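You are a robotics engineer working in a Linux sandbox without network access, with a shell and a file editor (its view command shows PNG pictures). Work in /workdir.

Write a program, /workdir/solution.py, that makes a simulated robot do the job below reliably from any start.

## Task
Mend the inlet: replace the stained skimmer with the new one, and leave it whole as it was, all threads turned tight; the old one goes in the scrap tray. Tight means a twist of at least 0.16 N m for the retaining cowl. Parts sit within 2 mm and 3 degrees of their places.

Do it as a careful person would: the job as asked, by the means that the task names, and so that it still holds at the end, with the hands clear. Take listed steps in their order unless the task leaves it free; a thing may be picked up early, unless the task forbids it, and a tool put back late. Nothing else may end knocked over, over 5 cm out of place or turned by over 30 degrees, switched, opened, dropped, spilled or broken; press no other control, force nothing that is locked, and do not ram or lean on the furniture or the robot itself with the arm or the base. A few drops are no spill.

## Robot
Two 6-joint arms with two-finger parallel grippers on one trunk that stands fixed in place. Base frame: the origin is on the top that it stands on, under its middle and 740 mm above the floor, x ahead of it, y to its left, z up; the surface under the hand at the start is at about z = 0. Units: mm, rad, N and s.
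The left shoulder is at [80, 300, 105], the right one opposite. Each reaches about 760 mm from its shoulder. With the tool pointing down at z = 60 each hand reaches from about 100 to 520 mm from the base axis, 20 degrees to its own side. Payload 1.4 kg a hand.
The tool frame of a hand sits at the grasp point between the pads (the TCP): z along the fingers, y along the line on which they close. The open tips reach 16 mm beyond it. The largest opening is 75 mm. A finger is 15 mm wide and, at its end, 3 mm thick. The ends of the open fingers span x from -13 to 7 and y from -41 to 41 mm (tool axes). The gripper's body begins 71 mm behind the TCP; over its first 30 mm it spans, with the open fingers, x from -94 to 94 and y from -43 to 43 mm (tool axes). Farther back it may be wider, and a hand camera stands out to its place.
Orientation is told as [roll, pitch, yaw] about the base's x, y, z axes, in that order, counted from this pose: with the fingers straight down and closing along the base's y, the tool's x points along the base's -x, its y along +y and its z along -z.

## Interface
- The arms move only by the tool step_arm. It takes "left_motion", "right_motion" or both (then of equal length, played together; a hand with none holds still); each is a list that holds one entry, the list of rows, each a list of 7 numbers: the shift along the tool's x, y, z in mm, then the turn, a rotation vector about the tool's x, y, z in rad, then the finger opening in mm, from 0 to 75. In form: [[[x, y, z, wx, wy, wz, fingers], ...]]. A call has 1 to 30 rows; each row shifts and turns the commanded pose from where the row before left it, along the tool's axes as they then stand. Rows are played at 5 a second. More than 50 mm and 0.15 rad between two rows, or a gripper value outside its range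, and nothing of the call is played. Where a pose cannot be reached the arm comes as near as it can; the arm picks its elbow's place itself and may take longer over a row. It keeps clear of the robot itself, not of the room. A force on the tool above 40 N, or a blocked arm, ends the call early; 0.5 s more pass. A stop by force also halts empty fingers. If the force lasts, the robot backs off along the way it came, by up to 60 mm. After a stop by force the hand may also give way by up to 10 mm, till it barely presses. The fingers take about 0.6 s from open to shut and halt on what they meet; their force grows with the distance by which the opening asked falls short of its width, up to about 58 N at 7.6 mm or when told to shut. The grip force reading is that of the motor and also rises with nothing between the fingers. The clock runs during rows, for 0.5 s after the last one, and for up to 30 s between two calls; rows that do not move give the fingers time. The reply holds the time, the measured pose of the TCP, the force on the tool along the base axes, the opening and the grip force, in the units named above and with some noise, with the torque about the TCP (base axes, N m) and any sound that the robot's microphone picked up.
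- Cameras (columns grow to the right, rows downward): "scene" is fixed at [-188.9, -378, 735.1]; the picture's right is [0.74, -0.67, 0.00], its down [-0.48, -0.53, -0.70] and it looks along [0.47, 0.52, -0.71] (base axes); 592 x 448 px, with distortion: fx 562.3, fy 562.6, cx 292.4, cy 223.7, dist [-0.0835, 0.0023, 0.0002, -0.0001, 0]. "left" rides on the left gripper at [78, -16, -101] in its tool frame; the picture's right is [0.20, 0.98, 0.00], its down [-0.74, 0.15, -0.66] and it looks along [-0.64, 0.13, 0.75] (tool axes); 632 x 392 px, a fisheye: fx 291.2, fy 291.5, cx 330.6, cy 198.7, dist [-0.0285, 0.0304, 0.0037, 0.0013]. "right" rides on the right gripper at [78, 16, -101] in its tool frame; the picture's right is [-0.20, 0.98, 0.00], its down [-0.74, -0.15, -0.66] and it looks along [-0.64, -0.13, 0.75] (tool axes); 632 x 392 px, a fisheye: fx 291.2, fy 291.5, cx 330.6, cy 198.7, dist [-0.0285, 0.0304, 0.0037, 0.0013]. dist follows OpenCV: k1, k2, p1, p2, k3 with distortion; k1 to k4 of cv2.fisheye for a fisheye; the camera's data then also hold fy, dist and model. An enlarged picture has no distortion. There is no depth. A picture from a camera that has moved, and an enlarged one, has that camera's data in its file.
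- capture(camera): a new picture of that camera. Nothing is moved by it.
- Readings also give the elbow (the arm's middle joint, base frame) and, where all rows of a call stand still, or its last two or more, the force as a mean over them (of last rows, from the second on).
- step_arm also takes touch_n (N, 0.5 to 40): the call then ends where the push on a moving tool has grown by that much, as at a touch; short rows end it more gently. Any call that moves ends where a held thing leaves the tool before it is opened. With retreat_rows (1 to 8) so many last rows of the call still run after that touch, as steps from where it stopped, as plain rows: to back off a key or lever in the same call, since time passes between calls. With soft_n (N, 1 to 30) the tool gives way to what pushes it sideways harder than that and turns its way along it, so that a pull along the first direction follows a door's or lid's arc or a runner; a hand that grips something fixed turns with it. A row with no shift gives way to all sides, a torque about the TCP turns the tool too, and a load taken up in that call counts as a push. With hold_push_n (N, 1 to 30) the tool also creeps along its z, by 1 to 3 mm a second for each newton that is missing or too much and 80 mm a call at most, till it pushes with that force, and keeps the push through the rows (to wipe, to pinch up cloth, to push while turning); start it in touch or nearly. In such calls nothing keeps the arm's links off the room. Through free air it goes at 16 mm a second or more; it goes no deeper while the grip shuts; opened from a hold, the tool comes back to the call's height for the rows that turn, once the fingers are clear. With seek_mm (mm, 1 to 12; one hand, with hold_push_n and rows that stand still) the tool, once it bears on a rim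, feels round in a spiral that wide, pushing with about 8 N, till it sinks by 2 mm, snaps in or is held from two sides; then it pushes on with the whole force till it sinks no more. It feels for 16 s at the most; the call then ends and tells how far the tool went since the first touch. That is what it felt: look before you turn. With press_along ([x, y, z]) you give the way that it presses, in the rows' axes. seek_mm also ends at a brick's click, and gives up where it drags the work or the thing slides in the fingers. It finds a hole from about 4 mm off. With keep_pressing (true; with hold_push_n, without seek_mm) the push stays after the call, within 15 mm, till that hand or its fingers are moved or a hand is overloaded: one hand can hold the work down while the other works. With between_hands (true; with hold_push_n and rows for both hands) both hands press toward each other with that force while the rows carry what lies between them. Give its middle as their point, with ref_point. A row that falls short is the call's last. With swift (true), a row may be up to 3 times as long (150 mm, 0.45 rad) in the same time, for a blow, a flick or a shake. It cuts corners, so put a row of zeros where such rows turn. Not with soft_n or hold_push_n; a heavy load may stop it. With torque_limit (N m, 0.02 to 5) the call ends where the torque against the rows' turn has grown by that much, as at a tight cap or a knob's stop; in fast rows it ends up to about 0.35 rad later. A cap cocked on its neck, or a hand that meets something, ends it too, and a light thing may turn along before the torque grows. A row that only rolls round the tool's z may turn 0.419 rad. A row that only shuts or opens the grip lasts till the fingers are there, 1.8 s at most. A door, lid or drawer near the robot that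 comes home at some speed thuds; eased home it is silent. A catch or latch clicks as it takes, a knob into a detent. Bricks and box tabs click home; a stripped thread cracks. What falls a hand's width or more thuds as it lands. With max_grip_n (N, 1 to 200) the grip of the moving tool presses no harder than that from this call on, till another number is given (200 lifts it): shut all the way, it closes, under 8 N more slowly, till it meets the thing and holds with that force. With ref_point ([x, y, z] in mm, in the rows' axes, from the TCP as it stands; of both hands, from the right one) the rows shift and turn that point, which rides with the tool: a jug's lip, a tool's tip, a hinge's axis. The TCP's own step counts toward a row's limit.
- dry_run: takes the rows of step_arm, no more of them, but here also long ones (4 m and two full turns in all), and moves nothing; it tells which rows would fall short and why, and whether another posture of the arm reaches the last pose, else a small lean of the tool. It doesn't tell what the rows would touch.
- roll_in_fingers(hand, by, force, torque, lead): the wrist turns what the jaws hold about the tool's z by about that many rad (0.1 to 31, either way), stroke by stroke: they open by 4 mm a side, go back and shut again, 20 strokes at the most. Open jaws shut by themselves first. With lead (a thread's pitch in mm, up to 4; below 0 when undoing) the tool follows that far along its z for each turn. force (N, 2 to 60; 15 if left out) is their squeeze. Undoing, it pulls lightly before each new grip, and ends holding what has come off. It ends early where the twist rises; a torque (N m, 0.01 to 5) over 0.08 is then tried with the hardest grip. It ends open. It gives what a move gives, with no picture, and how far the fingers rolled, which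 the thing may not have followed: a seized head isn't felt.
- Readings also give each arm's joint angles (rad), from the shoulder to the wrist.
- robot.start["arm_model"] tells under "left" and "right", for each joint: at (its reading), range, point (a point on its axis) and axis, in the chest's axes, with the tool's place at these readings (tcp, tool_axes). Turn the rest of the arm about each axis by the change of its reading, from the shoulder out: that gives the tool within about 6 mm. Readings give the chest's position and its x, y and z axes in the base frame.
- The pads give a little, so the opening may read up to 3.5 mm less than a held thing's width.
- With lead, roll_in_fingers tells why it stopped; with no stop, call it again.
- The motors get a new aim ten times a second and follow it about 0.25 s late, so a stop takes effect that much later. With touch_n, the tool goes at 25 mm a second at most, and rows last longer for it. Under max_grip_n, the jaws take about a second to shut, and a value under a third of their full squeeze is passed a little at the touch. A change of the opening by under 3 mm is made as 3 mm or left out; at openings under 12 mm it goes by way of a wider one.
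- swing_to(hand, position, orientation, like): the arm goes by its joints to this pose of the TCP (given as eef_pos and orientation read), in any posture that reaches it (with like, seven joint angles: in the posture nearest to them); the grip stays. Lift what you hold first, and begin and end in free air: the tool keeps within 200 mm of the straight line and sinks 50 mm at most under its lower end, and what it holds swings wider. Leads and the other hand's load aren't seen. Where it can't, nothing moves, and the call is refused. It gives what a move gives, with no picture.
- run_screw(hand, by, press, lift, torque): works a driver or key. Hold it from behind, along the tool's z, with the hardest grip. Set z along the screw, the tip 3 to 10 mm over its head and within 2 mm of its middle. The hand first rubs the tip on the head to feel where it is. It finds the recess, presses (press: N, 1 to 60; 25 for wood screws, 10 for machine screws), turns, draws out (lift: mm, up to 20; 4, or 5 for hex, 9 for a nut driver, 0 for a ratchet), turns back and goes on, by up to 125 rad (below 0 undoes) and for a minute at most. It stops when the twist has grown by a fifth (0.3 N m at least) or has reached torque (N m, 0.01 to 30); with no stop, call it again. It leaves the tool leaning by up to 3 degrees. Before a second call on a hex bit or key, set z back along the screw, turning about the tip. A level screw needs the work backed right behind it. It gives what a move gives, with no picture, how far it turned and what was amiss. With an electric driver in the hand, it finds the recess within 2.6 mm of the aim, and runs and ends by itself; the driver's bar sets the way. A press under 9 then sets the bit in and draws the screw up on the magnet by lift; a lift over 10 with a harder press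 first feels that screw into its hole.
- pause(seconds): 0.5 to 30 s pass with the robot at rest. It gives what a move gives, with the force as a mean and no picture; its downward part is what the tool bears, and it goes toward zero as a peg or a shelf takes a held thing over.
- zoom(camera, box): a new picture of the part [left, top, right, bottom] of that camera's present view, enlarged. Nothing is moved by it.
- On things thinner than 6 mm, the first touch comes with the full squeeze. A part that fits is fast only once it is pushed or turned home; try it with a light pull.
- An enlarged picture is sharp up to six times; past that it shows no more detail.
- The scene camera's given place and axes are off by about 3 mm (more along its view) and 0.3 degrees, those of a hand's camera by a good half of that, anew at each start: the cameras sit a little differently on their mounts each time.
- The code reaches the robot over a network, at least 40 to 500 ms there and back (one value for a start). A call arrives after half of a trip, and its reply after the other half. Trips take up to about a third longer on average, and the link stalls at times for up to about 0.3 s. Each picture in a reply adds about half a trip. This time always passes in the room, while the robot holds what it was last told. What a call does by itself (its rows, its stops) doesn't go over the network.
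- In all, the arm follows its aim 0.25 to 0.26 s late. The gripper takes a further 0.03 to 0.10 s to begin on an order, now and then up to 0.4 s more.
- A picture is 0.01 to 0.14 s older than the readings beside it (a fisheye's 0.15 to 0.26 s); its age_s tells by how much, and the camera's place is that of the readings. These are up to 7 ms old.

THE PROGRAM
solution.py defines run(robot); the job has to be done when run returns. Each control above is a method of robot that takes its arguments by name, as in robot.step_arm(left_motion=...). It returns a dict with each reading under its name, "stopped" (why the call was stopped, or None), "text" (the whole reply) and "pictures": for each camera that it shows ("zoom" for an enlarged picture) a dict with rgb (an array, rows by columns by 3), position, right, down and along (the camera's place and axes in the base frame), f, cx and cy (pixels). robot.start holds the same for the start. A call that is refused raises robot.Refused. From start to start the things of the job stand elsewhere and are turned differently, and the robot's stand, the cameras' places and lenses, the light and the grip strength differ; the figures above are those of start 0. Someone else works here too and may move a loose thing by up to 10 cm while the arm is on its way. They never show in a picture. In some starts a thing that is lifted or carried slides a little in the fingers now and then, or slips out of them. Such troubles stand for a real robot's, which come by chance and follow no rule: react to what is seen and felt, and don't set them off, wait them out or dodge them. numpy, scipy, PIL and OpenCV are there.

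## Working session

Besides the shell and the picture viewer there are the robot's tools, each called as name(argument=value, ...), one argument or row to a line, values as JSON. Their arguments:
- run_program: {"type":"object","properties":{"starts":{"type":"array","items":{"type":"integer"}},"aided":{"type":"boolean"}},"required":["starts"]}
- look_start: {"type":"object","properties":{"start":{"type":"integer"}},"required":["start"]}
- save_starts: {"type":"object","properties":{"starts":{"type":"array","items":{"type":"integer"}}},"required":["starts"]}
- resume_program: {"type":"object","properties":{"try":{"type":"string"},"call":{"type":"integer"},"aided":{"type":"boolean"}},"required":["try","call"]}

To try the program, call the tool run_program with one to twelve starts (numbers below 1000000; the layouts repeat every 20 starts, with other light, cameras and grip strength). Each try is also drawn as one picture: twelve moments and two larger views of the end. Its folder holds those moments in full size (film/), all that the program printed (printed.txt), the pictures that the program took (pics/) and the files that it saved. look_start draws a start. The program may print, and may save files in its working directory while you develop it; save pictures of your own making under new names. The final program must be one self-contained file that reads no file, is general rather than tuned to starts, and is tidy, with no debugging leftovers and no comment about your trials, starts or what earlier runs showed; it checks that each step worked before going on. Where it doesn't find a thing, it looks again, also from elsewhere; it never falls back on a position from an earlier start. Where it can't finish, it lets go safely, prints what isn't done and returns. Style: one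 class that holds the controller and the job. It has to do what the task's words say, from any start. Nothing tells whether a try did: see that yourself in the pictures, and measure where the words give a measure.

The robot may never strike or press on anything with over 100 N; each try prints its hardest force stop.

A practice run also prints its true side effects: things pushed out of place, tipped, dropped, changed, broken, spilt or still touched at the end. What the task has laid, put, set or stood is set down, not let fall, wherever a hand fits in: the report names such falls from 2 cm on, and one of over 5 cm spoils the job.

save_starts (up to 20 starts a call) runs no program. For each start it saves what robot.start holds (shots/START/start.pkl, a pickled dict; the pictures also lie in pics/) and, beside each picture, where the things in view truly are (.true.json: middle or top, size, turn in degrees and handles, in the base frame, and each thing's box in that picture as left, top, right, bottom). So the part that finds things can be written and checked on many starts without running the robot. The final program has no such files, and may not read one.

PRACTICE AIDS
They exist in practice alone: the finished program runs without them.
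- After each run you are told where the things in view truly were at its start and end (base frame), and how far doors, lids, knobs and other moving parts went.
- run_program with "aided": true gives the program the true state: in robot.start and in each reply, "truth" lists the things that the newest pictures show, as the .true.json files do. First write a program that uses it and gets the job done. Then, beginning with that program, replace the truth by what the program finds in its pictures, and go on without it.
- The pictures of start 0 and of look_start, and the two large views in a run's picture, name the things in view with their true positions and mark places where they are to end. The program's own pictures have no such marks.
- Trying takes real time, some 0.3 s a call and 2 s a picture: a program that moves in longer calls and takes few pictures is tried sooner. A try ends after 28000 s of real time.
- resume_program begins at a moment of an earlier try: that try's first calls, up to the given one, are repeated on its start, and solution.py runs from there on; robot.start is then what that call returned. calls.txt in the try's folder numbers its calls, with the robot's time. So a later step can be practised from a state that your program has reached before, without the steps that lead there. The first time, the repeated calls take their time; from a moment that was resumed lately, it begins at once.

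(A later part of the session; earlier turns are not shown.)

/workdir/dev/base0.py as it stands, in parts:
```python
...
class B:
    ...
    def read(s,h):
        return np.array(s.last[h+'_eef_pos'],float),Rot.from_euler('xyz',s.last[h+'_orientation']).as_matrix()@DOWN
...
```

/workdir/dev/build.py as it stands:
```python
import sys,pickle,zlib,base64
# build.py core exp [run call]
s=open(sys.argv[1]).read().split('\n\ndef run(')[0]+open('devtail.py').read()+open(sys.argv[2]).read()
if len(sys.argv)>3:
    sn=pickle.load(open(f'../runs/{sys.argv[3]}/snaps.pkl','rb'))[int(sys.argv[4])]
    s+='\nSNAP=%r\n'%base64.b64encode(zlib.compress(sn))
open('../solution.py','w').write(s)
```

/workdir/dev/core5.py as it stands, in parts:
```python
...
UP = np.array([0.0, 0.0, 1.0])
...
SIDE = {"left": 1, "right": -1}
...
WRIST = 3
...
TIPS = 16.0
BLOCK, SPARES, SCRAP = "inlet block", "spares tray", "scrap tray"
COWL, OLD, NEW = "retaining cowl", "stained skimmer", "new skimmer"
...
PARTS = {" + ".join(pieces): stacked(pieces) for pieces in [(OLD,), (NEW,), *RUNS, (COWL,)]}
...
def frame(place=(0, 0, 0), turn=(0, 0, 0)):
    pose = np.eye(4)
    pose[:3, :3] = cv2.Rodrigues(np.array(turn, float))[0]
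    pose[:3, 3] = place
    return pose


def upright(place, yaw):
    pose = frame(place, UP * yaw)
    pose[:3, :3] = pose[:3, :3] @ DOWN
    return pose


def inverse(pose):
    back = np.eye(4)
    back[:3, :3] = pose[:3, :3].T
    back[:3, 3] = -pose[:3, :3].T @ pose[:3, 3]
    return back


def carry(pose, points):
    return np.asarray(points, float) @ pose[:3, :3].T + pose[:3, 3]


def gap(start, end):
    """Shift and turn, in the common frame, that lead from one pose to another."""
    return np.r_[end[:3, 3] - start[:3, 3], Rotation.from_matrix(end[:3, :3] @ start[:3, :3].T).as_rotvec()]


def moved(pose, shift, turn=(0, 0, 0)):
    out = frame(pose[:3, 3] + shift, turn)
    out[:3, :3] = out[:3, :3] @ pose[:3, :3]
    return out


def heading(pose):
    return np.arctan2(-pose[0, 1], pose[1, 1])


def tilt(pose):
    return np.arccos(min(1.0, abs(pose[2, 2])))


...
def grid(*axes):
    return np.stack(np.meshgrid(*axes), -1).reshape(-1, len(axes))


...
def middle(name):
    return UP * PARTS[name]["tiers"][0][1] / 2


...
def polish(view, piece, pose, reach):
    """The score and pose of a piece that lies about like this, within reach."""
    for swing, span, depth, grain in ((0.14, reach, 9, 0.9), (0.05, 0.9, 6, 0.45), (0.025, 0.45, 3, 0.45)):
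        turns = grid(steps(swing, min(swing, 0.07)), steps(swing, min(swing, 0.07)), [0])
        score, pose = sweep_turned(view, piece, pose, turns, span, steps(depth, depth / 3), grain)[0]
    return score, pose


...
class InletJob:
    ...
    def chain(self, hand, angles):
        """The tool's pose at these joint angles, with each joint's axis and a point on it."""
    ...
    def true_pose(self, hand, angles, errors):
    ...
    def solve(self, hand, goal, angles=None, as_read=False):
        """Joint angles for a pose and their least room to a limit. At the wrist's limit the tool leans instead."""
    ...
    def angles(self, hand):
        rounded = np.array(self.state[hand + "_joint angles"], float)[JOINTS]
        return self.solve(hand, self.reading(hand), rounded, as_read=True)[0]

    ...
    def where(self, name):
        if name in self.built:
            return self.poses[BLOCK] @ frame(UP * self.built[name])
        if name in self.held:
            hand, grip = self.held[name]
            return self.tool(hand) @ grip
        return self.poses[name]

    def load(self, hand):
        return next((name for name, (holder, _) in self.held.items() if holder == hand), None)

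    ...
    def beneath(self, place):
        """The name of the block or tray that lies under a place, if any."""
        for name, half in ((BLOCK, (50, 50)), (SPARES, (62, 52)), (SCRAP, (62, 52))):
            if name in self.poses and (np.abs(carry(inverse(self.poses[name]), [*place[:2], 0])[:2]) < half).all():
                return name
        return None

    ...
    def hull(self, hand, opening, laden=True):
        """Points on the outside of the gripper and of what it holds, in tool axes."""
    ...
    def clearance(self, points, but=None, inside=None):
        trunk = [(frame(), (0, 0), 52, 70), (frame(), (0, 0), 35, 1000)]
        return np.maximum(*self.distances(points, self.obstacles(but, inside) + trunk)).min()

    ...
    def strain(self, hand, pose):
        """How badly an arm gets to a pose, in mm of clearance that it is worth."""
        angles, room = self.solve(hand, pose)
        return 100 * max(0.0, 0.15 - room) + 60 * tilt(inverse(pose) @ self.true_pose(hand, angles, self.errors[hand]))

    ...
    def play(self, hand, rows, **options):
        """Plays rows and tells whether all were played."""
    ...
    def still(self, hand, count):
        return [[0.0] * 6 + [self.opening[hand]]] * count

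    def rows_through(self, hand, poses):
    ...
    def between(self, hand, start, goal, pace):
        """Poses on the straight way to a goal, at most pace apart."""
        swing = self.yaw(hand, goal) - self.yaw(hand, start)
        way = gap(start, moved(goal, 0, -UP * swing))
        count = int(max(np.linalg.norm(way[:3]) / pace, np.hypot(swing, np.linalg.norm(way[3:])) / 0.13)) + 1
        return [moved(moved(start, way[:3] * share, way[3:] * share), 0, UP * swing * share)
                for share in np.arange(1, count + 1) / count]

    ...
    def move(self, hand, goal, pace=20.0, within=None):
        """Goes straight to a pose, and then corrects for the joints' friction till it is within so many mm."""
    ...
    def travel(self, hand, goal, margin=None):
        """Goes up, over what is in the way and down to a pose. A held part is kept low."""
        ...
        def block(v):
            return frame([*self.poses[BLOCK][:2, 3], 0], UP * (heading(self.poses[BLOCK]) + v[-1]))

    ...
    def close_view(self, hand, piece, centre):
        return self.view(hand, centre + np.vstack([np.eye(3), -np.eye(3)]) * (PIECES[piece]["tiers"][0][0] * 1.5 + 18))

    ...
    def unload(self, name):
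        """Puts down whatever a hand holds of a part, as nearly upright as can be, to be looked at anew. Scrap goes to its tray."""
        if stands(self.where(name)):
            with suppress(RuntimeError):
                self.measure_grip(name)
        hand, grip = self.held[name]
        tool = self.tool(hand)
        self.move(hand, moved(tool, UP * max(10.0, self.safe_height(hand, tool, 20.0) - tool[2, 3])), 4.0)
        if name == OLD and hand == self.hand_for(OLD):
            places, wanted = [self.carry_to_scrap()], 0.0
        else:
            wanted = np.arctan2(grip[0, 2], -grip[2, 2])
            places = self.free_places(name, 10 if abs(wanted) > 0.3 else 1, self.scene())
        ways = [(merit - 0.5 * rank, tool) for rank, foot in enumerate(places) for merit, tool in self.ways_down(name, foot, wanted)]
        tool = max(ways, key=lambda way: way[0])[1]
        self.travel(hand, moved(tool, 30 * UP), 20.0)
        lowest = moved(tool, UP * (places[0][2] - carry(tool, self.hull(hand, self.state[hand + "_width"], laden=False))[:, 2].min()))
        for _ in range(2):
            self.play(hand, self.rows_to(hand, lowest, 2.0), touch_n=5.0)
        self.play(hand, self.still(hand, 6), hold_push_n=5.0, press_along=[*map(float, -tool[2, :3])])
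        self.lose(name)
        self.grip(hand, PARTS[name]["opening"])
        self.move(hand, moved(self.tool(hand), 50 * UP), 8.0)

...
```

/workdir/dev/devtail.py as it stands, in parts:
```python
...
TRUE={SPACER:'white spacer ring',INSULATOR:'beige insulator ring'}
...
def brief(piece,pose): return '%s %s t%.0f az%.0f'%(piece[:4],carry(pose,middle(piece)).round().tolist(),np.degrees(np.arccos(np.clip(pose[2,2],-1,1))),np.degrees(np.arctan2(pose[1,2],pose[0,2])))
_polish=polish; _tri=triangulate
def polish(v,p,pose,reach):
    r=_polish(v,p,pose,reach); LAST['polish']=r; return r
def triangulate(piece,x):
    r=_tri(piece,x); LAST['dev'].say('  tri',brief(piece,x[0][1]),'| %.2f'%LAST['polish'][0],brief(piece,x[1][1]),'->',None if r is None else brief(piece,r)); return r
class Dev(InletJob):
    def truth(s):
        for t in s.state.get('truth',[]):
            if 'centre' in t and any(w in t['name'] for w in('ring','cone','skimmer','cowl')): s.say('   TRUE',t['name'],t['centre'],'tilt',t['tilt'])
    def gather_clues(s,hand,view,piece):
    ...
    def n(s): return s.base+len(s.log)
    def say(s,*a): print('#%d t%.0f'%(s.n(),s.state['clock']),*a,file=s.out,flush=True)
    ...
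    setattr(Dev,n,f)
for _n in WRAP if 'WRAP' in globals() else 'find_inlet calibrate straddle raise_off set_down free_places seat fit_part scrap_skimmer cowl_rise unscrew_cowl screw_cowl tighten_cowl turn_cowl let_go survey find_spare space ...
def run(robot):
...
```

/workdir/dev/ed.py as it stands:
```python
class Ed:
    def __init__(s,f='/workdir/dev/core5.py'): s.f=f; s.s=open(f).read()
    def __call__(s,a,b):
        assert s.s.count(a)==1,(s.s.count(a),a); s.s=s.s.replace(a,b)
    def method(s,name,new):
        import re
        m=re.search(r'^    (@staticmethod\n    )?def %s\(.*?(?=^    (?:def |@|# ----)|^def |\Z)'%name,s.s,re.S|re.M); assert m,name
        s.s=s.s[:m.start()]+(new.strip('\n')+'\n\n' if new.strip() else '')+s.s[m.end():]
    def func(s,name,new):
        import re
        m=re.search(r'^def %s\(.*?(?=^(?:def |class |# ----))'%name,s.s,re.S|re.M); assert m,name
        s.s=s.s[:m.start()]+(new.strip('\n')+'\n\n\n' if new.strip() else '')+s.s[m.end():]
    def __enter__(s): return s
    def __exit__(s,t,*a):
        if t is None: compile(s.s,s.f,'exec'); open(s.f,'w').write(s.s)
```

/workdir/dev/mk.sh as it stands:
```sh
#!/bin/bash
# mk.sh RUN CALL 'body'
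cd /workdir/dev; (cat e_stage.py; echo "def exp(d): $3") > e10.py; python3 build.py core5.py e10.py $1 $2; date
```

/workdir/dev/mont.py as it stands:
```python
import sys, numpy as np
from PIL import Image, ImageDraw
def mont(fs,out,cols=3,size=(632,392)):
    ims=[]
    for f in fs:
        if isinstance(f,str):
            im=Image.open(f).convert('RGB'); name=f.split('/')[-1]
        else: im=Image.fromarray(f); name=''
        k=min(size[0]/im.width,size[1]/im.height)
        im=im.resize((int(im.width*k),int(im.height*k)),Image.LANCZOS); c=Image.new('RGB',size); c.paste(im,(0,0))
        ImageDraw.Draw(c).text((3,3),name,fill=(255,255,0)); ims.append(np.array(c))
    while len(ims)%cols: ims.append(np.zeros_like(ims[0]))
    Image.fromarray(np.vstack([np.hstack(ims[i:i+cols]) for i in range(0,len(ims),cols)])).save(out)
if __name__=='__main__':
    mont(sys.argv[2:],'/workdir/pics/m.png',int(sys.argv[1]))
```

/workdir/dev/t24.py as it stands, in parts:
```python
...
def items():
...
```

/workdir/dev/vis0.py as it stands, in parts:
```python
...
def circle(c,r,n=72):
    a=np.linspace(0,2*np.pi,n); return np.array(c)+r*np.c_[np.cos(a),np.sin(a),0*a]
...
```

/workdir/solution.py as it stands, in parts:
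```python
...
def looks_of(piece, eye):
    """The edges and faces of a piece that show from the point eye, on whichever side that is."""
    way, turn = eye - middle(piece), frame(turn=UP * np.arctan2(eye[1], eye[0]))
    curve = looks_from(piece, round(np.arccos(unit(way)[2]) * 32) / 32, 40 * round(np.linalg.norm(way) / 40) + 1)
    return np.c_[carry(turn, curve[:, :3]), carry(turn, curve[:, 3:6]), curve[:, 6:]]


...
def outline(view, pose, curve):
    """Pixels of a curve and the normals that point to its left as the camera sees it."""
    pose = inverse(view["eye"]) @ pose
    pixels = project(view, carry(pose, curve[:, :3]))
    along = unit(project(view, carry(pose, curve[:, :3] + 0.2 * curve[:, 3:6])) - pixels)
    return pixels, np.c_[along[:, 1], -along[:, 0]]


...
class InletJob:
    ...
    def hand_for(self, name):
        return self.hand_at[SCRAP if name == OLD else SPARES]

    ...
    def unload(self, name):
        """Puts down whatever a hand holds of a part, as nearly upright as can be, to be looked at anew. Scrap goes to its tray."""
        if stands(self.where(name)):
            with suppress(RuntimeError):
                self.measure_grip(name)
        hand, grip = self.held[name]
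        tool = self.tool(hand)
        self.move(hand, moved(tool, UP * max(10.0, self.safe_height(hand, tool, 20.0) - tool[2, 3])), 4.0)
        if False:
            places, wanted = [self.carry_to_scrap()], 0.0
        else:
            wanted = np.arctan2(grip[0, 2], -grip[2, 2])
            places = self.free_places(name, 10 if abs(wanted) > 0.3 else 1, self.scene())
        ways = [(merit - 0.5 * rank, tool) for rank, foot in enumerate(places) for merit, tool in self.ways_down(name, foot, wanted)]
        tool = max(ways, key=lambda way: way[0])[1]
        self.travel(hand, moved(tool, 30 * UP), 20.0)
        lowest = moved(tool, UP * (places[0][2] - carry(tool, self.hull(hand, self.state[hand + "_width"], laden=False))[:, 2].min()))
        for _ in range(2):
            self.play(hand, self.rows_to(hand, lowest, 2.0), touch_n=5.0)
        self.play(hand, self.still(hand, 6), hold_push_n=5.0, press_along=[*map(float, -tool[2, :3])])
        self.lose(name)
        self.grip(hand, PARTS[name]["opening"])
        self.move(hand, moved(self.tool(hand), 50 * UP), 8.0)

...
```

```bash
cd /workdir/dev; cp core5.py core5_f.py; cat > p7.py <<'E'
from ed import Ed
with Ed() as rep:
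    rep('''                return angles, np.delete(np.minimum(angles - low, high - angles), WRIST).min()
''','''                return angles, min(*(angles - low), *np.delete(high - angles, WRIST))
''')
    rep.method('rest','''
    def swing(self, hand, goal):
        """Goes by the joints to a pose, through free air."""
        start, end = self.angles(hand), self.solve(hand, goal)[0]
        way = np.linspace(start, end, int(np.abs(end - start).max() / 0.08) + 2)[1:]
        poses = [self.true_pose(hand, angles, self.errors[hand]) for angles in way]
        if not self.play(hand, self.rows_through(hand, poses) + self.still(hand, 1)):
            raise RuntimeError(f"the {hand} hand does not get to {np.round(goal[:3, 3])}")

    def rest(self, hand):
        tool, goal = self.tool(hand), upright([self.poses[BLOCK][0, 3] - 30, 300 * SIDE[hand], 130], 0.0)
        if tilt(tool) > SLANT + 0.1:
            self.move(hand, tool @ frame(-50 * UP), 8.0)
            self.swing(hand, goal)
        elif np.linalg.norm(gap(tool, goal)[:3]) > 15:
            self.travel(hand, goal)
''')
    rep('''        self.rest("left" if hand == "right" else "right")''','''        self.rest(OTHER[hand])''')
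    rep('''SIDE = {"left": 1, "right": -1}
''','''SIDE = {"left": 1, "right": -1}
OTHER = {"left": "right", "right": "left"}
''')
    rep.method('rate_slanted','''
    def rate_slanted(self, hand, pose, hull, name):
        """The merit of a pose of the hand by the room round it. Wrist and elbow keep off the robot, and the leaflet leans back behind the block."""
        points, (_, _, elbow, wrist, _, _) = carry(pose, hull), self.chain(hand, self.solve(hand, pose)[0])[2]
        robot = 6 + min(wrist[0] - min(140.0, pose[0, 3]), 130 + SIDE[hand] * wrist[1], elbow[0])
        leaflet = self.poses[BLOCK][0, 3] + 70 - (points @ [1, 0, -0.3]).max()
        return 3 * min(6.0, robot, leaflet, self.clearance(points, name, self.beneath(pose[:3, 3]))) - self.strain(hand, pose)
''')
    rep('''The best lean toward its upright."""''','''The best lie along its axis."""''')
    rep('''            tool = upright(centre, yaw) @ frame(turn=[0, slant, 0]) @ frame([0, 0, 5 - TIPS])
''','''            tool = upright(centre, yaw) @ frame(turn=[0, slant, 0]) @ frame(-PINCH * UP)
''')
    rep('''SLANT = 0.75
''','''# A fallen piece is taken with the tool at most this far from upright, and the TCP this far short of its middle.
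SLANT, PINCH = 0.75, 11.0
''')
    rep('''                askew = 0.0 if name == OLD else np.arccos(np.clip(-tool[:3, 2] @ pose[:3, 2], -1, 0.98))
                cost = 5 * max(0.0, rise - 4.5) + 25 * askew + 4 * abs(slant)
''','''                askew = np.arccos(np.clip(-tool[:3, 2] @ pose[:3, 2], -1, 0.98))
                cost = 5 * max(0.0, rise - 4.5) + 25 * (name != OLD) * min(askew, np.pi + 0.2 - askew) + 4 * abs(slant)
''')
    rep('''        self.astray = {piece: place for piece, place in self.astray.items() if piece not in PARTS[name]["pieces"]}

    def ways_down''','''        self.astray = {piece: place for piece, place in self.astray.items() if piece not in PARTS[name]["pieces"]}
        if name != OLD and self.held[name][1][2, 2] > 0.8 and self.spans(hand, name):
            self.hand_over(name)

    def meetings(self, name):
        """Poses in free air in which the other hand faces the top of a held piece: merit, the piece's pose and its grip in that hand."""
        (giver, grip), hull = self.held[name], self.hull(None, PARTS[name]["opening"])
        across = heading(inverse(grip))
        for x, y, spin, side in grid([230, 260, 290, 320], [-40, 0, 40], np.arange(0.5, 4) * np.pi / 2, [1, -1]):
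            pose = frame([x, y, 200], [SIDE[giver] * np.pi / 2, 0, 0]) @ frame(turn=UP * (spin - across))
            tool = upright(middle(name) + PINCH * UP, across + side * np.pi / 2)
            stations = (giver, pose @ inverse(grip)), (OTHER[giver], pose @ frame(45 * UP) @ tool)
            yield sum(self.rate_slanted(hand, station, hull, name) for hand, station in stations), pose, inverse(tool)

    def hand_over(self, name):
        """Turns over a piece that is upside down in one hand by passing it to the other."""
        giver, taker = self.held[name][0], OTHER[self.held[name][0]]
        _, pose, grip = max(self.meetings(name), key=lambda meeting: meeting[0])
        try:
            self.rest(giver)
            self.swing(giver, pose @ inverse(self.held[name][1]))
            self.opening[taker] = min(75.0, PARTS[name]["opening"] + 10)
            self.swing(taker, self.where(name) @ frame(45 * UP) @ inverse(grip) if False else pose @ frame(45 * UP) @ inverse(grip))
            for distance in (20.0, 0.0):
                score, pose = polish(self.close_view(taker, name, carry(pose, middle(name))), name, pose, 12.0)
                if score < 0.25:
                    raise RuntimeError(f"the {name} is not to be made out in the fingers")
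                self.move(taker, pose @ frame(distance * UP) @ inverse(grip), 4.0, 1.5)
            self.grip(taker, 0)
            if self.spans(taker, name):
                self.held[name] = (taker, grip)
            self.grip(OTHER[self.held[name][0]], 75.0)
        finally:
            for hand in sorted(SIDE, key=lambda hand: self.load(hand) == name):
                self.rest(hand)

    def ways_down''')
    rep('''self.where(name) @ frame(45 * UP) @ inverse(grip) if False else ''','')
    rep('''    def clasp(self, hand, name, force=200.0):
        self.grip(hand, 0, force)
        if not -5 < self.state[hand + "_width"] - 2 * PARTS[name]["tiers"][0][0] < 0.3:
''','''    def spans(self, hand, name):
        """Tells whether the shut fingers are as far apart as a part is wide."""
        return -5 < self.state[hand + "_width"] - 2 * PARTS[name]["tiers"][0][0] < 0.3

    def clasp(self, hand, name, force=200.0):
        self.grip(hand, 0, force)
        if not self.spans(hand, name):
''')
E
python3 p7.py; cat > t52.py <<'E'
import pickle,sys,time,numpy as np
from core5 import *
np.set_printoptions(precision=2,suppress=True,linewidth=200)
start,log=pickle.load(open('../runs/036_start84/log.pkl','rb'))
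class R: pass
R.start=start
j=InletJob(R); j.built={}
for bx in (290,240):
 j.poses[BLOCK]=frame([bx,-10,0])
 for giver in SIDE:
  for rel in (180,150,210):
    grip=frame([0,0,11])@frame(turn=[0,np.radians(180-rel),0])@frame(-middle(NEW))@frame(turn=UP*0.4)
    j.held={NEW:(giver,grip)}; t=time.time()
    m,pose,g=max(j.meetings(NEW),key=lambda m:m[0])
    A,B=pose@inverse(grip),pose@frame(45*UP)@inverse(g)
    print(bx,giver,rel,'%.1fs'%(time.time()-t),round(m,1),pose[:3,3],j.solve(giver,A)[0],j.solve(OTHER[giver],B)[0],round(A[:3,1]@B[:3,1],2),round(A[:3,2]@B[:3,2],2))
E
OMP_NUM_THREADS=1 python3 t52.py
```

```text
290 left 180 5.9s 36.0 [290.  40. 200.] [ 0.33 -0.12  2.5  -0.81  0.33  0.79] [ 0.51 -0.33  2.65 -0.75  0.51 -0.79] 0.0 -1.0
290 left 150 4.9s 33.3 [320.  40. 200.] [ 0.38 -0.31  2.47 -0.09  0.84  1.94] [ 0.37  0.02  2.36 -0.82  0.37  0.79] 0.0 -0.87
290 left 210 4.2s 36.0 [320.   0. 200.] [ 0.8  -0.37  2.31  0.01  1.21 -1.  ] [ 0.24 -0.02  2.41 -0.82  0.24  0.79] -0.0 -0.87
290 right 180 4.5s 36.0 [290.   0. 200.] [ 0.58 -0.29  2.63 -0.77  0.58 -0.79] [ 0.27 -0.14  2.52 -0.81  0.27  0.79] 0.0 -1.0
290 right 150 5.0s 33.2 [320. -40. 200.] [ 0.39 -0.31  2.47 -0.09  0.84  1.94] [ 0.36  0.02  2.37 -0.82  0.36  0.79] -0.0 -0.87
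290 right 210 5.1s 36.0 [290.   0. 200.] [ 0.89 -0.45  2.37  0.03  1.3  -0.96] [ 0.27 -0.14  2.52 -0.81  0.27  0.79] 0.0 -0.87
240 left 180 5.9s 8.4 [260.   0. 200.] [ 0.65 -0.41  2.7  -0.72  0.65 -0.79] [ 0.3  -0.26  2.61 -0.78  0.3   0.79] -0.0 -1.0
240 left 150 7.1s 7.4 [260. -40. 200.] [ 0.8  -0.33  2.51 -0.22  1.22  2.14] [ 0.13 -0.3   2.64 -0.76  0.13  0.79] 0.0 -0.87
240 left 210 4.6s 27.2 [260. -40. 200.] [ 1.1  -0.38  2.33 -0.02  1.49 -0.89] [ 0.13 -0.3   2.64 -0.76  0.13  0.79] -0.0 -0.87
240 right 180 5.7s 8.4 [260.   0. 200.] [ 0.65 -0.41  2.7  -0.72  0.65 -0.79] [ 0.3  -0.26  2.61 -0.78  0.3   0.79] 0.0 -1.0
240 right 150 6.0s 7.3 [260.  40. 200.] [ 0.81 -0.33  2.51 -0.22  1.22  2.15] [ 0.13 -0.31  2.64 -0.76  0.13  0.79] -0.0 -0.87
240 right 210 5.0s 27.3 [260.  40. 200.] [ 1.1  -0.38  2.33 -0.02  1.49 -0.89] [ 0.13 -0.31  2.64 -0.76  0.13  0.79] 0.0 -0.87
```

```bash
cd /workdir/dev; cat > noscrap.py <<'E'
s=open('/workdir/solution.py').read()
for a,b in (('if name == OLD and hand == self.hand_for(OLD):','if False:'),('25 * (name != OLD) *','25 *'),('if name != OLD and self.held','if self.held')):
    assert s.count(a)==1,a
    s=s.replace(a,b)
open('/workdir/solution.py','w').write(s)
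E
python3 - <<'E'
s=open('/workdir/dev/devtail.py').read()
s=s.replace("hover remove_stack'","hover remove_stack hand_over swing'")
s=s.replace("    r=_polish(v,p,pose,reach); LAST['polish']=r; return r","""    r=_polish(v,p,pose,reach); LAST['polish']=r
    if reach==12.0:
        d=LAST['dev']; d.say('  polish %.2f'%r[0],brief(p,r[1]),'d',(inverse(pose)@r[1])[:3,3].round(1),'tilt %.1f'%np.degrees(tilt(inverse(pose)@r[1]))); d.truth()
        im=v['rgb'].copy(); c=looks_of(p,carry(inverse(r[1]),v['eye'][:3,3])); 
        for u in outline(v,r[1],c[c[:,8]>0])[0]: cv2.circle(im,(int(round(u[0])),int(round(u[1]))),1,(0,255,0),-1)
        cv2.imwrite('s%04d.jpg'%d.n(),im[...,::-1])
    return r""")
open('/workdir/dev/devtail.py','w').write(s)
E
./mk.sh 039_start40 197 'finish(d,[])'; python3 noscrap.py
```

```text
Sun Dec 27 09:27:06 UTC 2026
```

resume_program(
  try="039_start40",
  call=197,
  aided=true,
)

```text
start 40: the program ran to its end; ended at 504 s after 42 calls; force stops 0; side effects: none; picture: runs/040_start40/film.png
truly, at the start (base frame, mm): new skimmer middle [265.0, 184.0, 15.0], turned -12.0 degrees; gas cone middle [290.0, -10.0, 95.0], turned -90.0 degrees; retaining cowl middle [290.0, -10.0, 64.0], turned -90.0 degrees; scrap tray top [274.0, -166.0, 4.0], turned -98.0 degrees; yellow duster middle [408.0, 396.0, 17.0], its own corners [[301.0, 466.0, 1.0], [304.0, 364.0, 1.0], [497.0, 387.0, 1.0], [448.0, 505.0, 1.0]], 33% lying open; scrap tray middle [274.0, -166.0, 8.0], turned -98.0 degrees; spares tray middle [260.0, 166.0, 8.0], turned -81.0 degrees; ion inlet leaflet middle [533.0, -14.0, 133.0], turned -107.0 degrees; inlet block middle [290.0, -10.0, 24.0], turned -90.0 degrees
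truly, at the end (base frame, mm): new skimmer middle [265.0, 184.0, 15.0], turned -12.0 degrees; white spacer ring middle [145.0, -76.0, 7.0], turned -88.0 degrees; sampling cone middle [145.0, -76.0, 20.0], turned -88.0 degrees; beige insulator ring middle [145.0, -76.0, 25.0], turned -88.0 degrees; gas cone middle [145.0, -76.0, 42.0], turned -88.0 degrees; retaining cowl middle [166.0, 12.0, 29.0], turned -36.0 degrees; stained skimmer middle [175.0, 102.0, 11.0], turned -164.0 degrees; scrap tray top [276.0, -160.0, 4.0], turned -97.0 degrees; spares tray middle [260.0, 166.0, 8.0], turned -81.0 degrees; scrap tray middle [276.0, -160.0, 8.0], turned -97.0 degrees; yellow duster middle [408.0, 396.0, 17.0], its own corners [[301.0, 466.0, 1.0], [304.0, 364.0, 1.0], [497.0, 387.0, 1.0], [448.0, 505.0, 1.0]], 33% lying open; inlet block middle [290.0, -10.0, 24.0], turned -90.0 degrees; ion inlet leaflet middle [533.0, -14.0, 133.0], turned -107.0 degrees
```

```bash
cd /workdir/dev; grep -v "suspects\|scan \|  tri \|clues\|TRUE new\|TRUE wh\|TRUE sam\|TRUE bei\|TRUE gas\|TRUE ret\|hover\|inlet blo\|scrap tra" ../runs/040*/dev.txt | cut -c1-180 | head -70
```

```text
#197 t394 > recover
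#197 t394 > seek
#197 t394 > take_up stained skimmer right [ 196. -117.   18.] yaw -15 slant -9
#198 t401   . 13 rows  r [ 197.7 -116.6   89.5] [  0.2  -8.4 -14.5] F [0.6, 0.9, 0.3] -0.03 w 54.0 0.0 q1.17
#199 t402   . 4 rows  r [ 195.7 -118.9   59. ] [ -0.2  -8.7 -14.5] F [0.4, 0.4, 0.8] 0.03 w 54.0 0.1 q1.04
#200 t404   . 5 rows touch_n=13.6 r [ 195.6 -116.5   33.4] [ -0.1  -8.6 -14.9] F [-1.0, 0.3, 0.0] -0.02 w 54.0 0.0 q0.94
#200 t404 > lose stained skimmer
#201 t406   . 7 rows touch_n=13.6 r [ 196.  -117.2   19.1] [ -0.1  -8.7 -15. ] F [-0.4, 0.3, 0.3] 0.0 w 54.0 0.1 q0.87
#202 t408   . 6 rows max_grip=200 r [ 196.6 -116.5   18.9] [  0.5  -8.6 -15.1] F [1.2, 1.5, 5.7] 0.01 w 36.8 58.6 q0.86
#202 t408 > hand_over stained skimmer
#203 t413   . 3 rows touch_n=13.6 r [ 195.7 -117.4   27.5] [  0.3  -8.4 -15. ] F [-0.2, 0.2, -1.2] 0.0 w 36.8 58.5 q0.91
#204 t414   . 2 rows touch_n=13.6 r [ 196.5 -116.1   30.3] [  0.4  -8.5 -15. ] F [-0.9, 0.5, -1.3] -0.01 w 36.8 58.6 q0.92
#205 t420   . 24 rows  r [ 259.4 -299.4  131. ] [-0.  -0.6 -0.1] F [-1.2, 0.7, -2.3] -0.03 w 36.8 57.4 q1.37
#205 t420 > swing right
#206 t427   . 30 rows  r [287.  -11.8 185.1] [ -94.4  -53.9 -177.6] F [-0.6, -0.3, -1.9] -0.01 w 36.8 58.0 q-0.95
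#207 t428   . 3 rows  r [259.4  -6.7 197.1] [ -97.9  -45.9 -169. ] F [0.9, -0.7, -0.6] -0.02 w 36.8 58.4 q-1.12
#207 t428 > swing left
#208 t434   . 28 rows  l [260.8  62.7 199.6] [-90.1 -44.9   0.4] F [1.0, -0.5, 0.9] 0.0 w 64.0 0.1 q-0.79
#209 t434   polish 0.50 stai [258.0, -4.0, 198.0] t92 az86 d [  3.3  -1.1 -10.5] tilt 4.4
#209 t434    TRUE stained skimmer [260.0, -4.0, 197.0] tilt 90
#210 t437   . 10 rows touch_n=13.4 l [258.2  26.7 195.1] [-93.  -45.2  -1.9] F [0.5, 1.0, 0.6] -0.01 w 64.0 0.1 q-1.02
#211 t438   . 2 rows touch_n=13.4 l [259.8  26.7 196.6] [-93.7 -45.   -1.4] F [-0.1, -0.5, 0.1] 0.0 w 64.0 0.0 q-1.05
#212 t438   polish 0.52 stai [258.0, -4.0, 199.0] t92 az88 d [-1.6  1.4 -0.1] tilt 2.0
#212 t438    TRUE stained skimmer [260.0, -4.0, 197.0] tilt 90
#213 t440   . 7 rows touch_n=13.4 l [259.1   7.7 199. ] [-93.5 -44.9   0.7] F [-0.4, 0.2, -1.3] -0.01 w 64.0 0.0 q-0.99
#214 t442   . 6 rows max_grip=200 l [258.7   7.6 198.8] [-93.6 -44.8   0.9] F [1.7, -2.0, -0.1] -0.02 w 36.6 58.0 q-1.00
#215 t444   . 4 rows max_grip=200 r [258.5  -6.3 198. ] [ -97.9  -45.  -168.9] F [0.1, 0.2, -0.4] -0.02 w 74.8 0.1 q-1.13
#216 t447   . 8 rows touch_n=13.6 r [264.8 -55.8 193.9] [ -97.9  -44.5 -168.9] F [0.4, -0.2, 0.9] -0.02 w 74.8 0.1 q-1.41
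#216 t447 > swing right
#217 t454   . 30 rows  r [ 318.8 -259.3   98.2] [  9.6 -16.4   6.3] F [-0.8, 0.6, -0.3] 0.06 w 74.8 0.1 q0.98
#218 t456   . 6 rows  r [ 258.6 -299.4  129.9] [0.1 0.1 0.2] F [0.7, -0.9, 0.2] -0.01 w 74.8 0.1 q1.38
#219 t458   . 8 rows touch_n=13.4 l [260.1  57.4 196.2] [-93.  -44.8   0.8] F [0.7, -0.3, 0.8] -0.02 w 36.6 58.5 q-1.03
#219 t458 > swing left
#220 t465   . 30 rows  l [259.2 298.6 130.7] [-0.4 -0.2  0. ] F [-0.3, -0.7, -0.1] 0.02 w 36.6 58.1 q1.33
#221 t466   . 1 rows  l [259.3 298.5 130.6] [-0.4 -0.2  0. ] F [-0.9, 0.0, 0.8] 0.01 w 36.6 58.5 q1.33
#221 t466 > unload stained skimmer
#222 t466   fit stained s ok 0.79/129 [258.  298.2 112.4] d [-1.4 -0.1 -0.7] tilt 1.2 yaw -155.5 true [265.0, 292.0] 114.0 1 -173.0
#223 t468   . 4 rows touch_n=13.4 l [259.1 298.7 138.8] [-0.4 -0.3  0. ] F [-1.2, 0.5, -0.5] -0.01 w 36.6 57.6 q1.36
#224 t468 > free_places stained skimmer
#225 t476   . 24 rows  l [170.4 109.   54.9] [ 0.2 -1.2  8.8] F [-0.2, 0.9, -0.2] 0.0 w 36.6 58.0 q1.02
#226 t477   . 3 rows touch_n=13.4 l [173.7 106.9  48.8] [ 0.3 -1.2  8.9] F [-0.1, 0.2, -0.8] -0.03 w 36.6 57.8 q1.00
#227 t481   . 17 rows touch_n=5 l [172.8 107.7  18.6] [-0.3 -1.5  8.8] F [-0.8, 0.4, 0.1] 0.01 w 36.6 58.1 q0.86
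#228 t482   . 2 rows touch_n=5 l [172.9 107.7  18.6] [-0.2 -1.1  8.9] F [-0.3, 0.3, -0.1] 0.0 w 36.6 58.3 q0.86
#229 t484   . 6 rows hold_pus=5 l [173.2 108.   18.3] [-0.2 -1.   8.9] F [0.0, -0.2, 4.3] -0.02 w 36.6 58.1 q0.86
#229 t484 > lose stained skimmer
#230 t486   . 4 rows max_grip=200 l [172.7 107.6  18.6] [-0.2 -1.   8.8] F [-0.5, 0.9, -0.6] -0.01 w 53.6 0.0 q0.86
#231 t489   . 8 rows touch_n=13.4 l [172.1 108.5  65.3] [-0.2 -0.9  8.6] F [0.6, -0.4, 0.6] 0.02 w 53.6 0.1 q1.06
#231 t489 > seek
#232 t490   . 4 rows  l [172.5 107.6  91. ] [-0.1 -0.9  9. ] F [-0.3, -0.7, -1.3] 0.01 w 74.6 0.0 q1.17
#233 t492   . 5 rows  l [172.8 106.3 135.7] [ 0.3 -0.2  0.7] F [-0.1, 0.2, -0.5] 0.03 w 74.6 0.1 q1.35
#238 t492   fit stained s ok 0.86/151 [171.9 108.1  -1.2] d [-0.   0.  -1.2] tilt 0.5 yaw 0.0 true [175.0, 102.0] 0.0 0 -164.0
#238 t492   FOUND stained s stai [172.0, 108.0, 5.0] t0 az0 loose
#238 t492    TRUE stained skimmer [175.0, 102.0, 11.0] tilt 0
#238 t492 > check_inlet
#238 t492 < check_inlet True
#238 t492    TRUE stained skimmer [175.0, 102.0, 11.0] tilt 0
#238 t492 > let_go
#239 t504   . 12 rows  l [259.  301.7 130.5] [ 0.   0.2 -0.1] F [-0.4, -0.6, -0.5] 0.01 w 74.6 0.1 q1.34
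#239 t504 real 251 cpu 21
```

```bash
cd /workdir/dev; python3 - <<'E'
import mont
mont.mont(['../runs/040_start40/s0209.jpg','../runs/040_start40/s0212.jpg'],'/workdir/pics/m.png',2,(450,450))
E
cat >> t52.py <<'E'
    for h,goal in ((giver,A),(OTHER[giver],B)):
        a0=j.solve(h,upright([bx-30,300*SIDE[h],130],0.))[0]; a1=j.solve(h,goal)[0]
        P=np.array([carry(j.chain(h,a)[0],j.hull(None,64.)) for a in np.linspace(a0,a1,15)])
        print('      ',h,'leaf %.0f'%(bx+70-(P@[1,0,-.3]).max()),'at y %.0f'%P.reshape(-1,3)[(P@[1,0,-.3]).argmax(),1],'minz %.0f'%P[...,2].min(),P.reshape(-1,3)[P[...,2].argmin()].round(), 'min z near inlet %.0f'%P[np.abs(P[...,1])<120][:,2].min(initial=999))
E
OMP_NUM_THREADS=1 python3 t52.py | cut -c1-150
```

```text
290 left 180 5.0s 36.0 [290.  40. 200.] [ 0.33 -0.12  2.5  -0.81  0.33  0.79] [ 0.51 -0.33  2.65 -0.75  0.51 -0.79] 0.0 -1.0
       left leaf -29 at y 223 minz 76 [353. 230.  76.] min z near inlet 99
       right leaf -15 at y -156 minz 66 [ 306. -167.   66.] min z near inlet 85
290 left 150 4.2s 33.3 [320.  40. 200.] [ 0.38 -0.31  2.47 -0.09  0.84  1.94] [ 0.37  0.02  2.36 -0.82  0.37  0.79] 0.0 -0.87
       left leaf 17 at y 190 minz 82 [310. 212.  82.] min z near inlet 106
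       right leaf -50 at y -191 minz 76 [ 363. -228.   76.] min z near inlet 95
290 left 210 4.0s 36.0 [320.   0. 200.] [ 0.8  -0.37  2.31  0.01  1.21 -1.  ] [ 0.24 -0.02  2.41 -0.82  0.24  0.79] -0.0 -0.87
       left leaf 11 at y 152 minz 98 [307. 188.  98.] min z near inlet 113
       right leaf -47 at y -215 minz 77 [ 361. -233.   77.] min z near inlet 120
290 right 180 4.1s 36.0 [290.   0. 200.] [ 0.58 -0.29  2.63 -0.77  0.58 -0.79] [ 0.27 -0.14  2.52 -0.81  0.27  0.79] 0.0 -1.0
       right leaf -19 at y -148 minz 64 [ 309. -157.   64.] min z near inlet 74
       left leaf -28 at y 233 minz 77 [352. 232.  77.] min z near inlet 119
290 right 150 3.8s 33.2 [320. -40. 200.] [ 0.39 -0.31  2.47 -0.09  0.84  1.94] [ 0.36  0.02  2.37 -0.82  0.36  0.79] -0.0 -0.87
       right leaf 17 at y -190 minz 82 [ 310. -212.   82.] min z near inlet 106
       left leaf -50 at y 191 minz 76 [363. 228.  76.] min z near inlet 95
290 right 210 3.8s 36.0 [290.   0. 200.] [ 0.89 -0.45  2.37  0.03  1.3  -0.96] [ 0.27 -0.14  2.52 -0.81  0.27  0.79] 0.0 -0.87
       right leaf 26 at y -148 minz 99 [ 299. -186.   99.] min z near inlet 114
       left leaf -28 at y 233 minz 77 [352. 232.  77.] min z near inlet 119
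240 left 180 3.6s 8.4 [260.   0. 200.] [ 0.65 -0.41  2.7  -0.72  0.65 -0.79] [ 0.3  -0.26  2.61 -0.78  0.3   0.79] -0.0 -1.0
       left leaf -32 at y 129 minz 63 [276. 162.  63.] min z near inlet 74
       right leaf -41 at y -215 minz 76 [ 308. -235.   76.] min z near inlet 118
240 left 150 3.8s 7.4 [260. -40. 200.] [ 0.8  -0.33  2.51 -0.22  1.22  2.14] [ 0.13 -0.3   2.64 -0.76  0.13  0.79] 0.0 -0.87
       left leaf 3 at y 175 minz 75 [279. 201.  75.] min z near inlet 86
       right leaf -38 at y -240 minz 79 [ 307. -239.   79.] min z near inlet 139
240 left 210 3.6s 27.2 [260. -40. 200.] [ 1.1  -0.38  2.33 -0.02  1.49 -0.89] [ 0.13 -0.3   2.64 -0.76  0.13  0.79] -0.0 -0.87
       left leaf -6 at y 136 minz 94 [273. 187.  94.] min z near inlet 103
       right leaf -38 at y -240 minz 79 [ 307. -239.   79.] min z near inlet 139
240 right 180 3.6s 8.4 [260.   0. 200.] [ 0.65 -0.41  2.7  -0.72  0.65 -0.79] [ 0.3  -0.26  2.61 -0.78  0.3   0.79] 0.0 -1.0
       right leaf -32 at y -129 minz 63 [ 276. -162.   63.] min z near inlet 74
       left leaf -41 at y 215 minz 76 [308. 235.  76.] min z near inlet 118
240 right 150 4.2s 7.3 [260.  40. 200.] [ 0.81 -0.33  2.51 -0.22  1.22  2.15] [ 0.13 -0.31  2.64 -0.76  0.13  0.79] -0.0 -0.87
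       right leaf 3 at y -175 minz 75 [ 279. -201.   75.] min z near inlet 86
       left leaf -38 at y 240 minz 79 [307. 239.  79.] min z near inlet 139
240 right 210 3.8s 27.3 [260.  40. 200.] [ 1.1  -0.38  2.33 -0.02  1.49 -0.89] [ 0.13 -0.31  2.64 -0.76  0.13  0.79] 0.0 -0.87
       right leaf -6 at y -136 minz 94 [ 273. -187.   94.] min z near inlet 103
       left leaf -38 at y 240 minz 79 [307. 239.  79.] min z near inlet 139
```

View /workdir/pics/m.png

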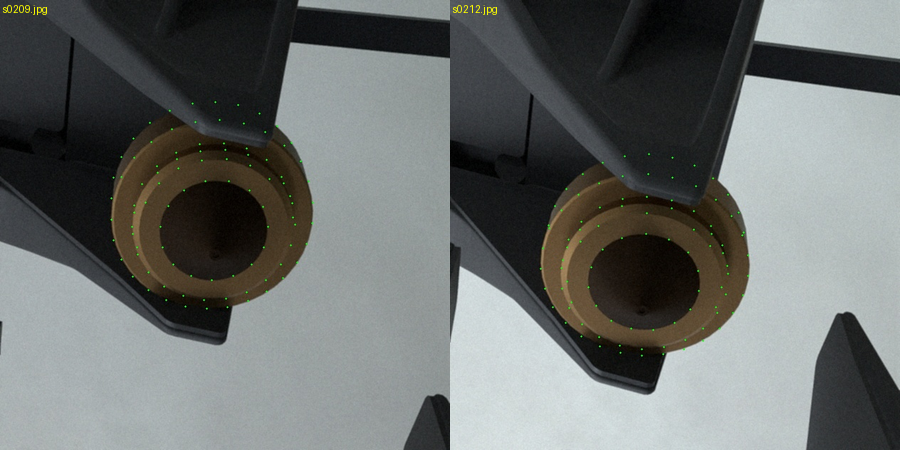

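```bash
cd /workdir/dev; head -16 t52.py | grep -v "print(bx" > t53.py; cat >> t53.py <<'E'
    for h,goal in ((giver,A),(OTHER[giver],B)):
        s=upright([bx-30,300*SIDE[h],130],0.); a=j.solve(h,s)[0]; a1=j.solve(h,goal)[0]
        for mode in ('cart','mixed'):
            if mode=='cart': poses=j.between(h,s,goal,20.)
            else:
                n=20; poses=[j.chain(h,q)[0] for q in np.linspace(a,a1,n)]
                poses=[moved(p,x-p[:3,3]) for p,x in zip(poses,np.linspace(s[:3,3],goal[:3,3],n))]
            q=a; Q=[a]; room=9
            for p in poses:
                q,r=j.solve(h,p,q); Q.append(q); room=min(room,r)
            Q=np.array(Q); P=np.array([carry(j.chain(h,q)[0],j.hull(None,64.)) for q in Q])
            print(bx,giver,rel,h,mode,'n',len(poses),'room %.2f step %.2f end %.2f sh %.2f elbx %.0f'%(room,np.abs(np.diff(Q,axis=0)).max(),np.abs(Q[-1]-a1).max(),Q[:,1].min(),min(j.chain(h,q)[2][2,0] for q in Q)),'leaf %.0f'%(bx+70-(P@[1,0,-.3]).max()),'minz %.0f'%P[...,2].min())
E
OMP_NUM_THREADS=1 python3 t53.py | grep "right [0-9]" | cut -c1-150
```

```text
290 right 180 right cart n 18 room 0.43 step 0.28 end 0.00 sh -0.70 elbx -52 leaf 17 minz 99
290 right 180 right mixed n 20 room 0.42 step 0.18 end 0.00 sh -0.67 elbx -70 leaf 17 minz 93
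290 right 180 left cart n 18 room 0.23 step 0.45 end 0.00 sh -0.49 elbx -43 leaf 29 minz 99
290 right 180 left mixed n 20 room 0.23 step 0.19 end 0.00 sh -0.60 elbx -69 leaf 29 minz 99
290 right 150 right cart n 16 room 0.12 step 0.27 end 0.00 sh -0.31 elbx 4 leaf 18 minz 114
290 right 150 right mixed n 20 room 0.12 step 0.13 end 0.00 sh -0.47 elbx -38 leaf 38 minz 114
290 right 150 left cart n 18 room 0.33 step 0.34 end 0.00 sh -0.42 elbx -26 leaf -1 minz 99
290 right 150 left mixed n 20 room 0.33 step 0.17 end 0.00 sh -0.53 elbx -52 leaf -1 minz 99
290 right 210 right cart n 16 room 0.69 step 0.15 end 0.00 sh -0.50 elbx -2 leaf 66 minz 114
290 right 210 right mixed n 20 room 0.69 step 0.11 end 0.00 sh -0.50 elbx -14 leaf 66 minz 114
290 right 210 left cart n 18 room 0.23 step 0.45 end 0.00 sh -0.49 elbx -43 leaf 29 minz 99
290 right 210 left mixed n 20 room 0.23 step 0.19 end 0.00 sh -0.60 elbx -69 leaf 29 minz 99
240 right 180 right cart n 18 room 0.36 step 0.28 end 0.00 sh -0.83 elbx -56 leaf -3 minz 99
240 right 180 right mixed n 20 room 0.36 step 0.20 end 0.00 sh -0.83 elbx -85 leaf -3 minz 94
240 right 180 left cart n 18 room 0.26 step 0.44 end 0.00 sh -0.65 elbx -78 leaf 9 minz 99
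240 right 180 left mixed n 20 room 0.26 step 0.20 end 0.00 sh -0.78 elbx -105 leaf 9 minz 99
240 right 150 right cart n 18 room -0.09 step 0.21 end 0.00 sh -0.38 elbx -3 leaf 24 minz 114
240 right 150 right mixed n 20 room -0.09 step 0.15 end 0.00 sh -0.64 elbx -55 leaf 48 minz 114
240 right 150 left cart n 18 room 0.10 step 0.74 end 0.00 sh -0.64 elbx -78 leaf 9 minz 99
240 right 150 left mixed n 20 room 0.10 step 0.23 end 0.00 sh -0.74 elbx -95 leaf 9 minz 98
240 right 210 right cart n 18 room 0.73 step 0.16 end 0.00 sh -0.44 elbx -9 leaf 47 minz 114
240 right 210 right mixed n 20 room 0.73 step 0.12 end 0.00 sh -0.49 elbx -22 leaf 47 minz 114
240 right 210 left cart n 18 room 0.10 step 0.74 end 0.00 sh -0.64 elbx -78 leaf 9 minz 99
240 right 210 left mixed n 20 room 0.10 step 0.23 end 0.00 sh -0.74 elbx -95 leaf 9 minz 98
```

```bash
cd /workdir/dev; sed -i 's/name, pose, 12.0)$/name, pose, 15.0)/' core5.py; sed -i 's/reach==12.0/reach==15.0/' devtail.py; grep -n "15.0)$" core5.py | head -3; for r in 036_start84 036_start93; do grep "> raise_off\|> set_down\|> seat \|> free_pl\|> scrap_sk\|> screw" ../runs/$r/dev.txt | cut -c1-100; done
```

```text
1553:                score, pose = polish(self.close_view(taker, name, carry(pose, middle(name))), name, pose, 15.0)
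#104 t187 > raise_off retaining cowl
#114 t200 > free_places retaining cowl
#114 t200 > set_down retaining cowl [161.57  14.08   0.  ]
#131 t230 > raise_off spacer ring + sampling cone + insulator ring + gas cone
#138 t236 > free_places spacer ring + sampling cone + insulator ring + gas cone
#138 t236 > set_down spacer ring + sampling cone + insulator ring + gas cone [175.9  -78.54   0.  ]
#146 t252 > scrap_skimmer
#155 t269 > raise_off stained skimmer
#162 t279 > set_down stained skimmer [ 326.7  -198.17    3.12]
#185 t310 > raise_off new skimmer
#190 t315 > seat new skimmer 44.0
#223 t355 > raise_off spacer ring + sampling cone + insulator ring + gas cone
#227 t358 > seat spacer ring + sampling cone + insulator ring + gas cone 53.0
#252 t387 > screw_cowl left
#260 t398 > raise_off retaining cowl
#265 t403 > seat retaining cowl 40.5 0.78
#93 t203 > raise_off retaining cowl
#105 t221 > free_places retaining cowl
#105 t221 > set_down retaining cowl [112.15  70.96   0.  ]
#127 t262 > raise_off spacer ring + sampling cone + insulator ring + gas cone
#133 t268 > free_places spacer ring + sampling cone + insulator ring + gas cone
#133 t268 > set_down spacer ring + sampling cone + insulator ring + gas cone [114.07 -22.49   0.  ]
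#141 t285 > scrap_skimmer
#150 t304 > raise_off stained skimmer
#156 t313 > set_down stained skimmer [ 235.38 -108.65    4.01]
#179 t352 > raise_off new skimmer
#184 t357 > seat new skimmer 44.0
#220 t410 > raise_off spacer ring + sampling cone + insulator ring + gas cone
#223 t412 > seat spacer ring + sampling cone + insulator ring + gas cone 53.0
#251 t452 > screw_cowl left
#263 t470 > raise_off retaining cowl
#268 t475 > seat retaining cowl 40.5 0.72
```

```bash
cd /workdir/dev; cat > lg2.sh <<'E'
#!/bin/bash
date; cd /workdir/runs/$1*; grep "FOUND\|take_up\|hand_over\|polish\|NOTE\|!!\|TRUE\|> unload\|> fit_part\|> seat\|> screw\|real\|check_inlet" dev.txt | cut -c1-150 | awk '/TRUE/{k=$0; sub(/^#[0-9]+ t[0-9]+ +/,"",k); if(k in s) next; s[k]=1} {print}' | sed -n "${2:-1,90}p"
E
chmod +x lg2.sh; ./mk.sh 036_start84 190 'stage(d,NEW,50.); finish(d,[lambda:d.build(NEW)])'
```

```text
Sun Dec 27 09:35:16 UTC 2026
```

resume_program(
  try="036_start84",
  call=190,
  aided=true,
)

```text
start 84: the program ran to its end; ended at 522 s after 108 calls; force stops 0; side effects: none; picture: runs/041_start84/film.png
truly, at the start (base frame, mm): new skimmer middle [255.0, 168.0, 15.0], turned 124.0 degrees; gas cone middle [290.0, -10.0, 95.0], turned -90.0 degrees; retaining cowl middle [290.0, -10.0, 64.0], turned -90.0 degrees; scrap tray top [331.0, -199.0, 4.0], turned -111.0 degrees; yellow duster middle [408.0, 396.0, 17.0], its own corners [[301.0, 466.0, 1.0], [304.0, 364.0, 1.0], [497.0, 387.0, 1.0], [448.0, 505.0, 1.0]], 33% lying open; scrap tray middle [331.0, -199.0, 8.0], turned -111.0 degrees; spares tray middle [280.0, 154.0, 8.0], turned -88.0 degrees; ion inlet leaflet middle [548.0, 65.0, 133.0], turned -81.0 degrees; inlet block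 middle [290.0, -10.0, 24.0], turned -90.0 degrees
truly, at the end (base frame, mm): new skimmer middle [290.0, -10.0, 55.0], turned -16.0 degrees; white spacer ring middle [181.0, -81.0, 7.0], turned -93.0 degrees; sampling cone middle [181.0, -81.0, 20.0], turned -93.0 degrees; beige insulator ring middle [181.0, -81.0, 25.0], turned -93.0 degrees; gas cone middle [181.0, -81.0, 42.0], turned -93.0 degrees; retaining cowl middle [166.0, 12.0, 29.0], turned -32.0 degrees; stained skimmer middle [331.0, -200.0, 15.0], turned -89.0 degrees; scrap tray top [331.0, -199.0, 4.0], turned -111.0 degrees; scrap tray middle [331.0, -199.0, 8.0], turned -111.0 degrees; spares tray middle [281.0, 162.0, 8.0], turned -88.0 degrees; yellow duster middle [408.0, 396.0, 17.0], its own corners [[301.0, 466.0, 1.0], [304.0, 364.0, 1.0], [497.0, 387.0, 1.0], [448.0, 505.0, 1.0]], 33% lying open; inlet block middle [290.0, -10.0, 24.0], turned -90.0 degrees; ion inlet leaflet middle [548.0, 65.0, 133.0], turned -81.0 degrees
drop new skimmer at [274.  43.  46.] off 53.0
```

```bash
cd /workdir/dev; ./lg2.sh 041
```

```text
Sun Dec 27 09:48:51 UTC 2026
#195 t326    TRUE new skimmer [283.0, 76.0, 10.0] tilt 146
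#195 t326    TRUE gas cone [181.0, -81.0, 42.0] tilt 0
#195 t326    TRUE retaining cowl [166.0, 12.0, 29.0] tilt 0
#207 t338   FOUND new skimm new  [278.0, 74.0, 13.0] t147 az86 loose
#207 t338    TRUE white spacer ring [181.0, -81.0, 7.0] tilt 0
#207 t338    TRUE sampling cone [181.0, -81.0, 20.0] tilt 0
#207 t338    TRUE beige insulator ring [181.0, -81.0, 25.0] tilt 0
#207 t338    TRUE stained skimmer [331.0, -200.0, 15.0] tilt 0
#207 t338 > take_up new skimmer right [277.  69.  23.] yaw 86 slant -26
#213 t356 > hand_over new skimmer
#220 t388   polish 0.46 new  [288.0, -38.0, 204.0] t95 az89 d [-3.4 -3.  -4.7] tilt 5.0
#220 t388    TRUE new skimmer [296.0, -31.0, 199.0] tilt 89
#223 t392   polish 0.50 new  [289.0, -34.0, 202.0] t89 az89 d [1.5 1.1 3.9] tilt 5.7
#230 t415 > unload new skimmer
#247 t451   FOUND new skimm new  [229.0, -144.0, 6.0] t0 az0 loose
#247 t451    TRUE new skimmer [232.0, -144.0, 11.0] tilt 0
#247 t451 > check_inlet
#247 t451 < check_inlet True
#247 t451 > fit_part new skimmer
#252 t470   NOTE ['left hand out of reach, approached as far as the arm can: row 2 (row 2: the arm would meet the other arm; shor']
#271 t489 > seat new skimmer 44.0
#296 t516    TRUE new skimmer [290.0, -10.0, 55.0] tilt 0
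#298 t522 real 736 cpu 39
```

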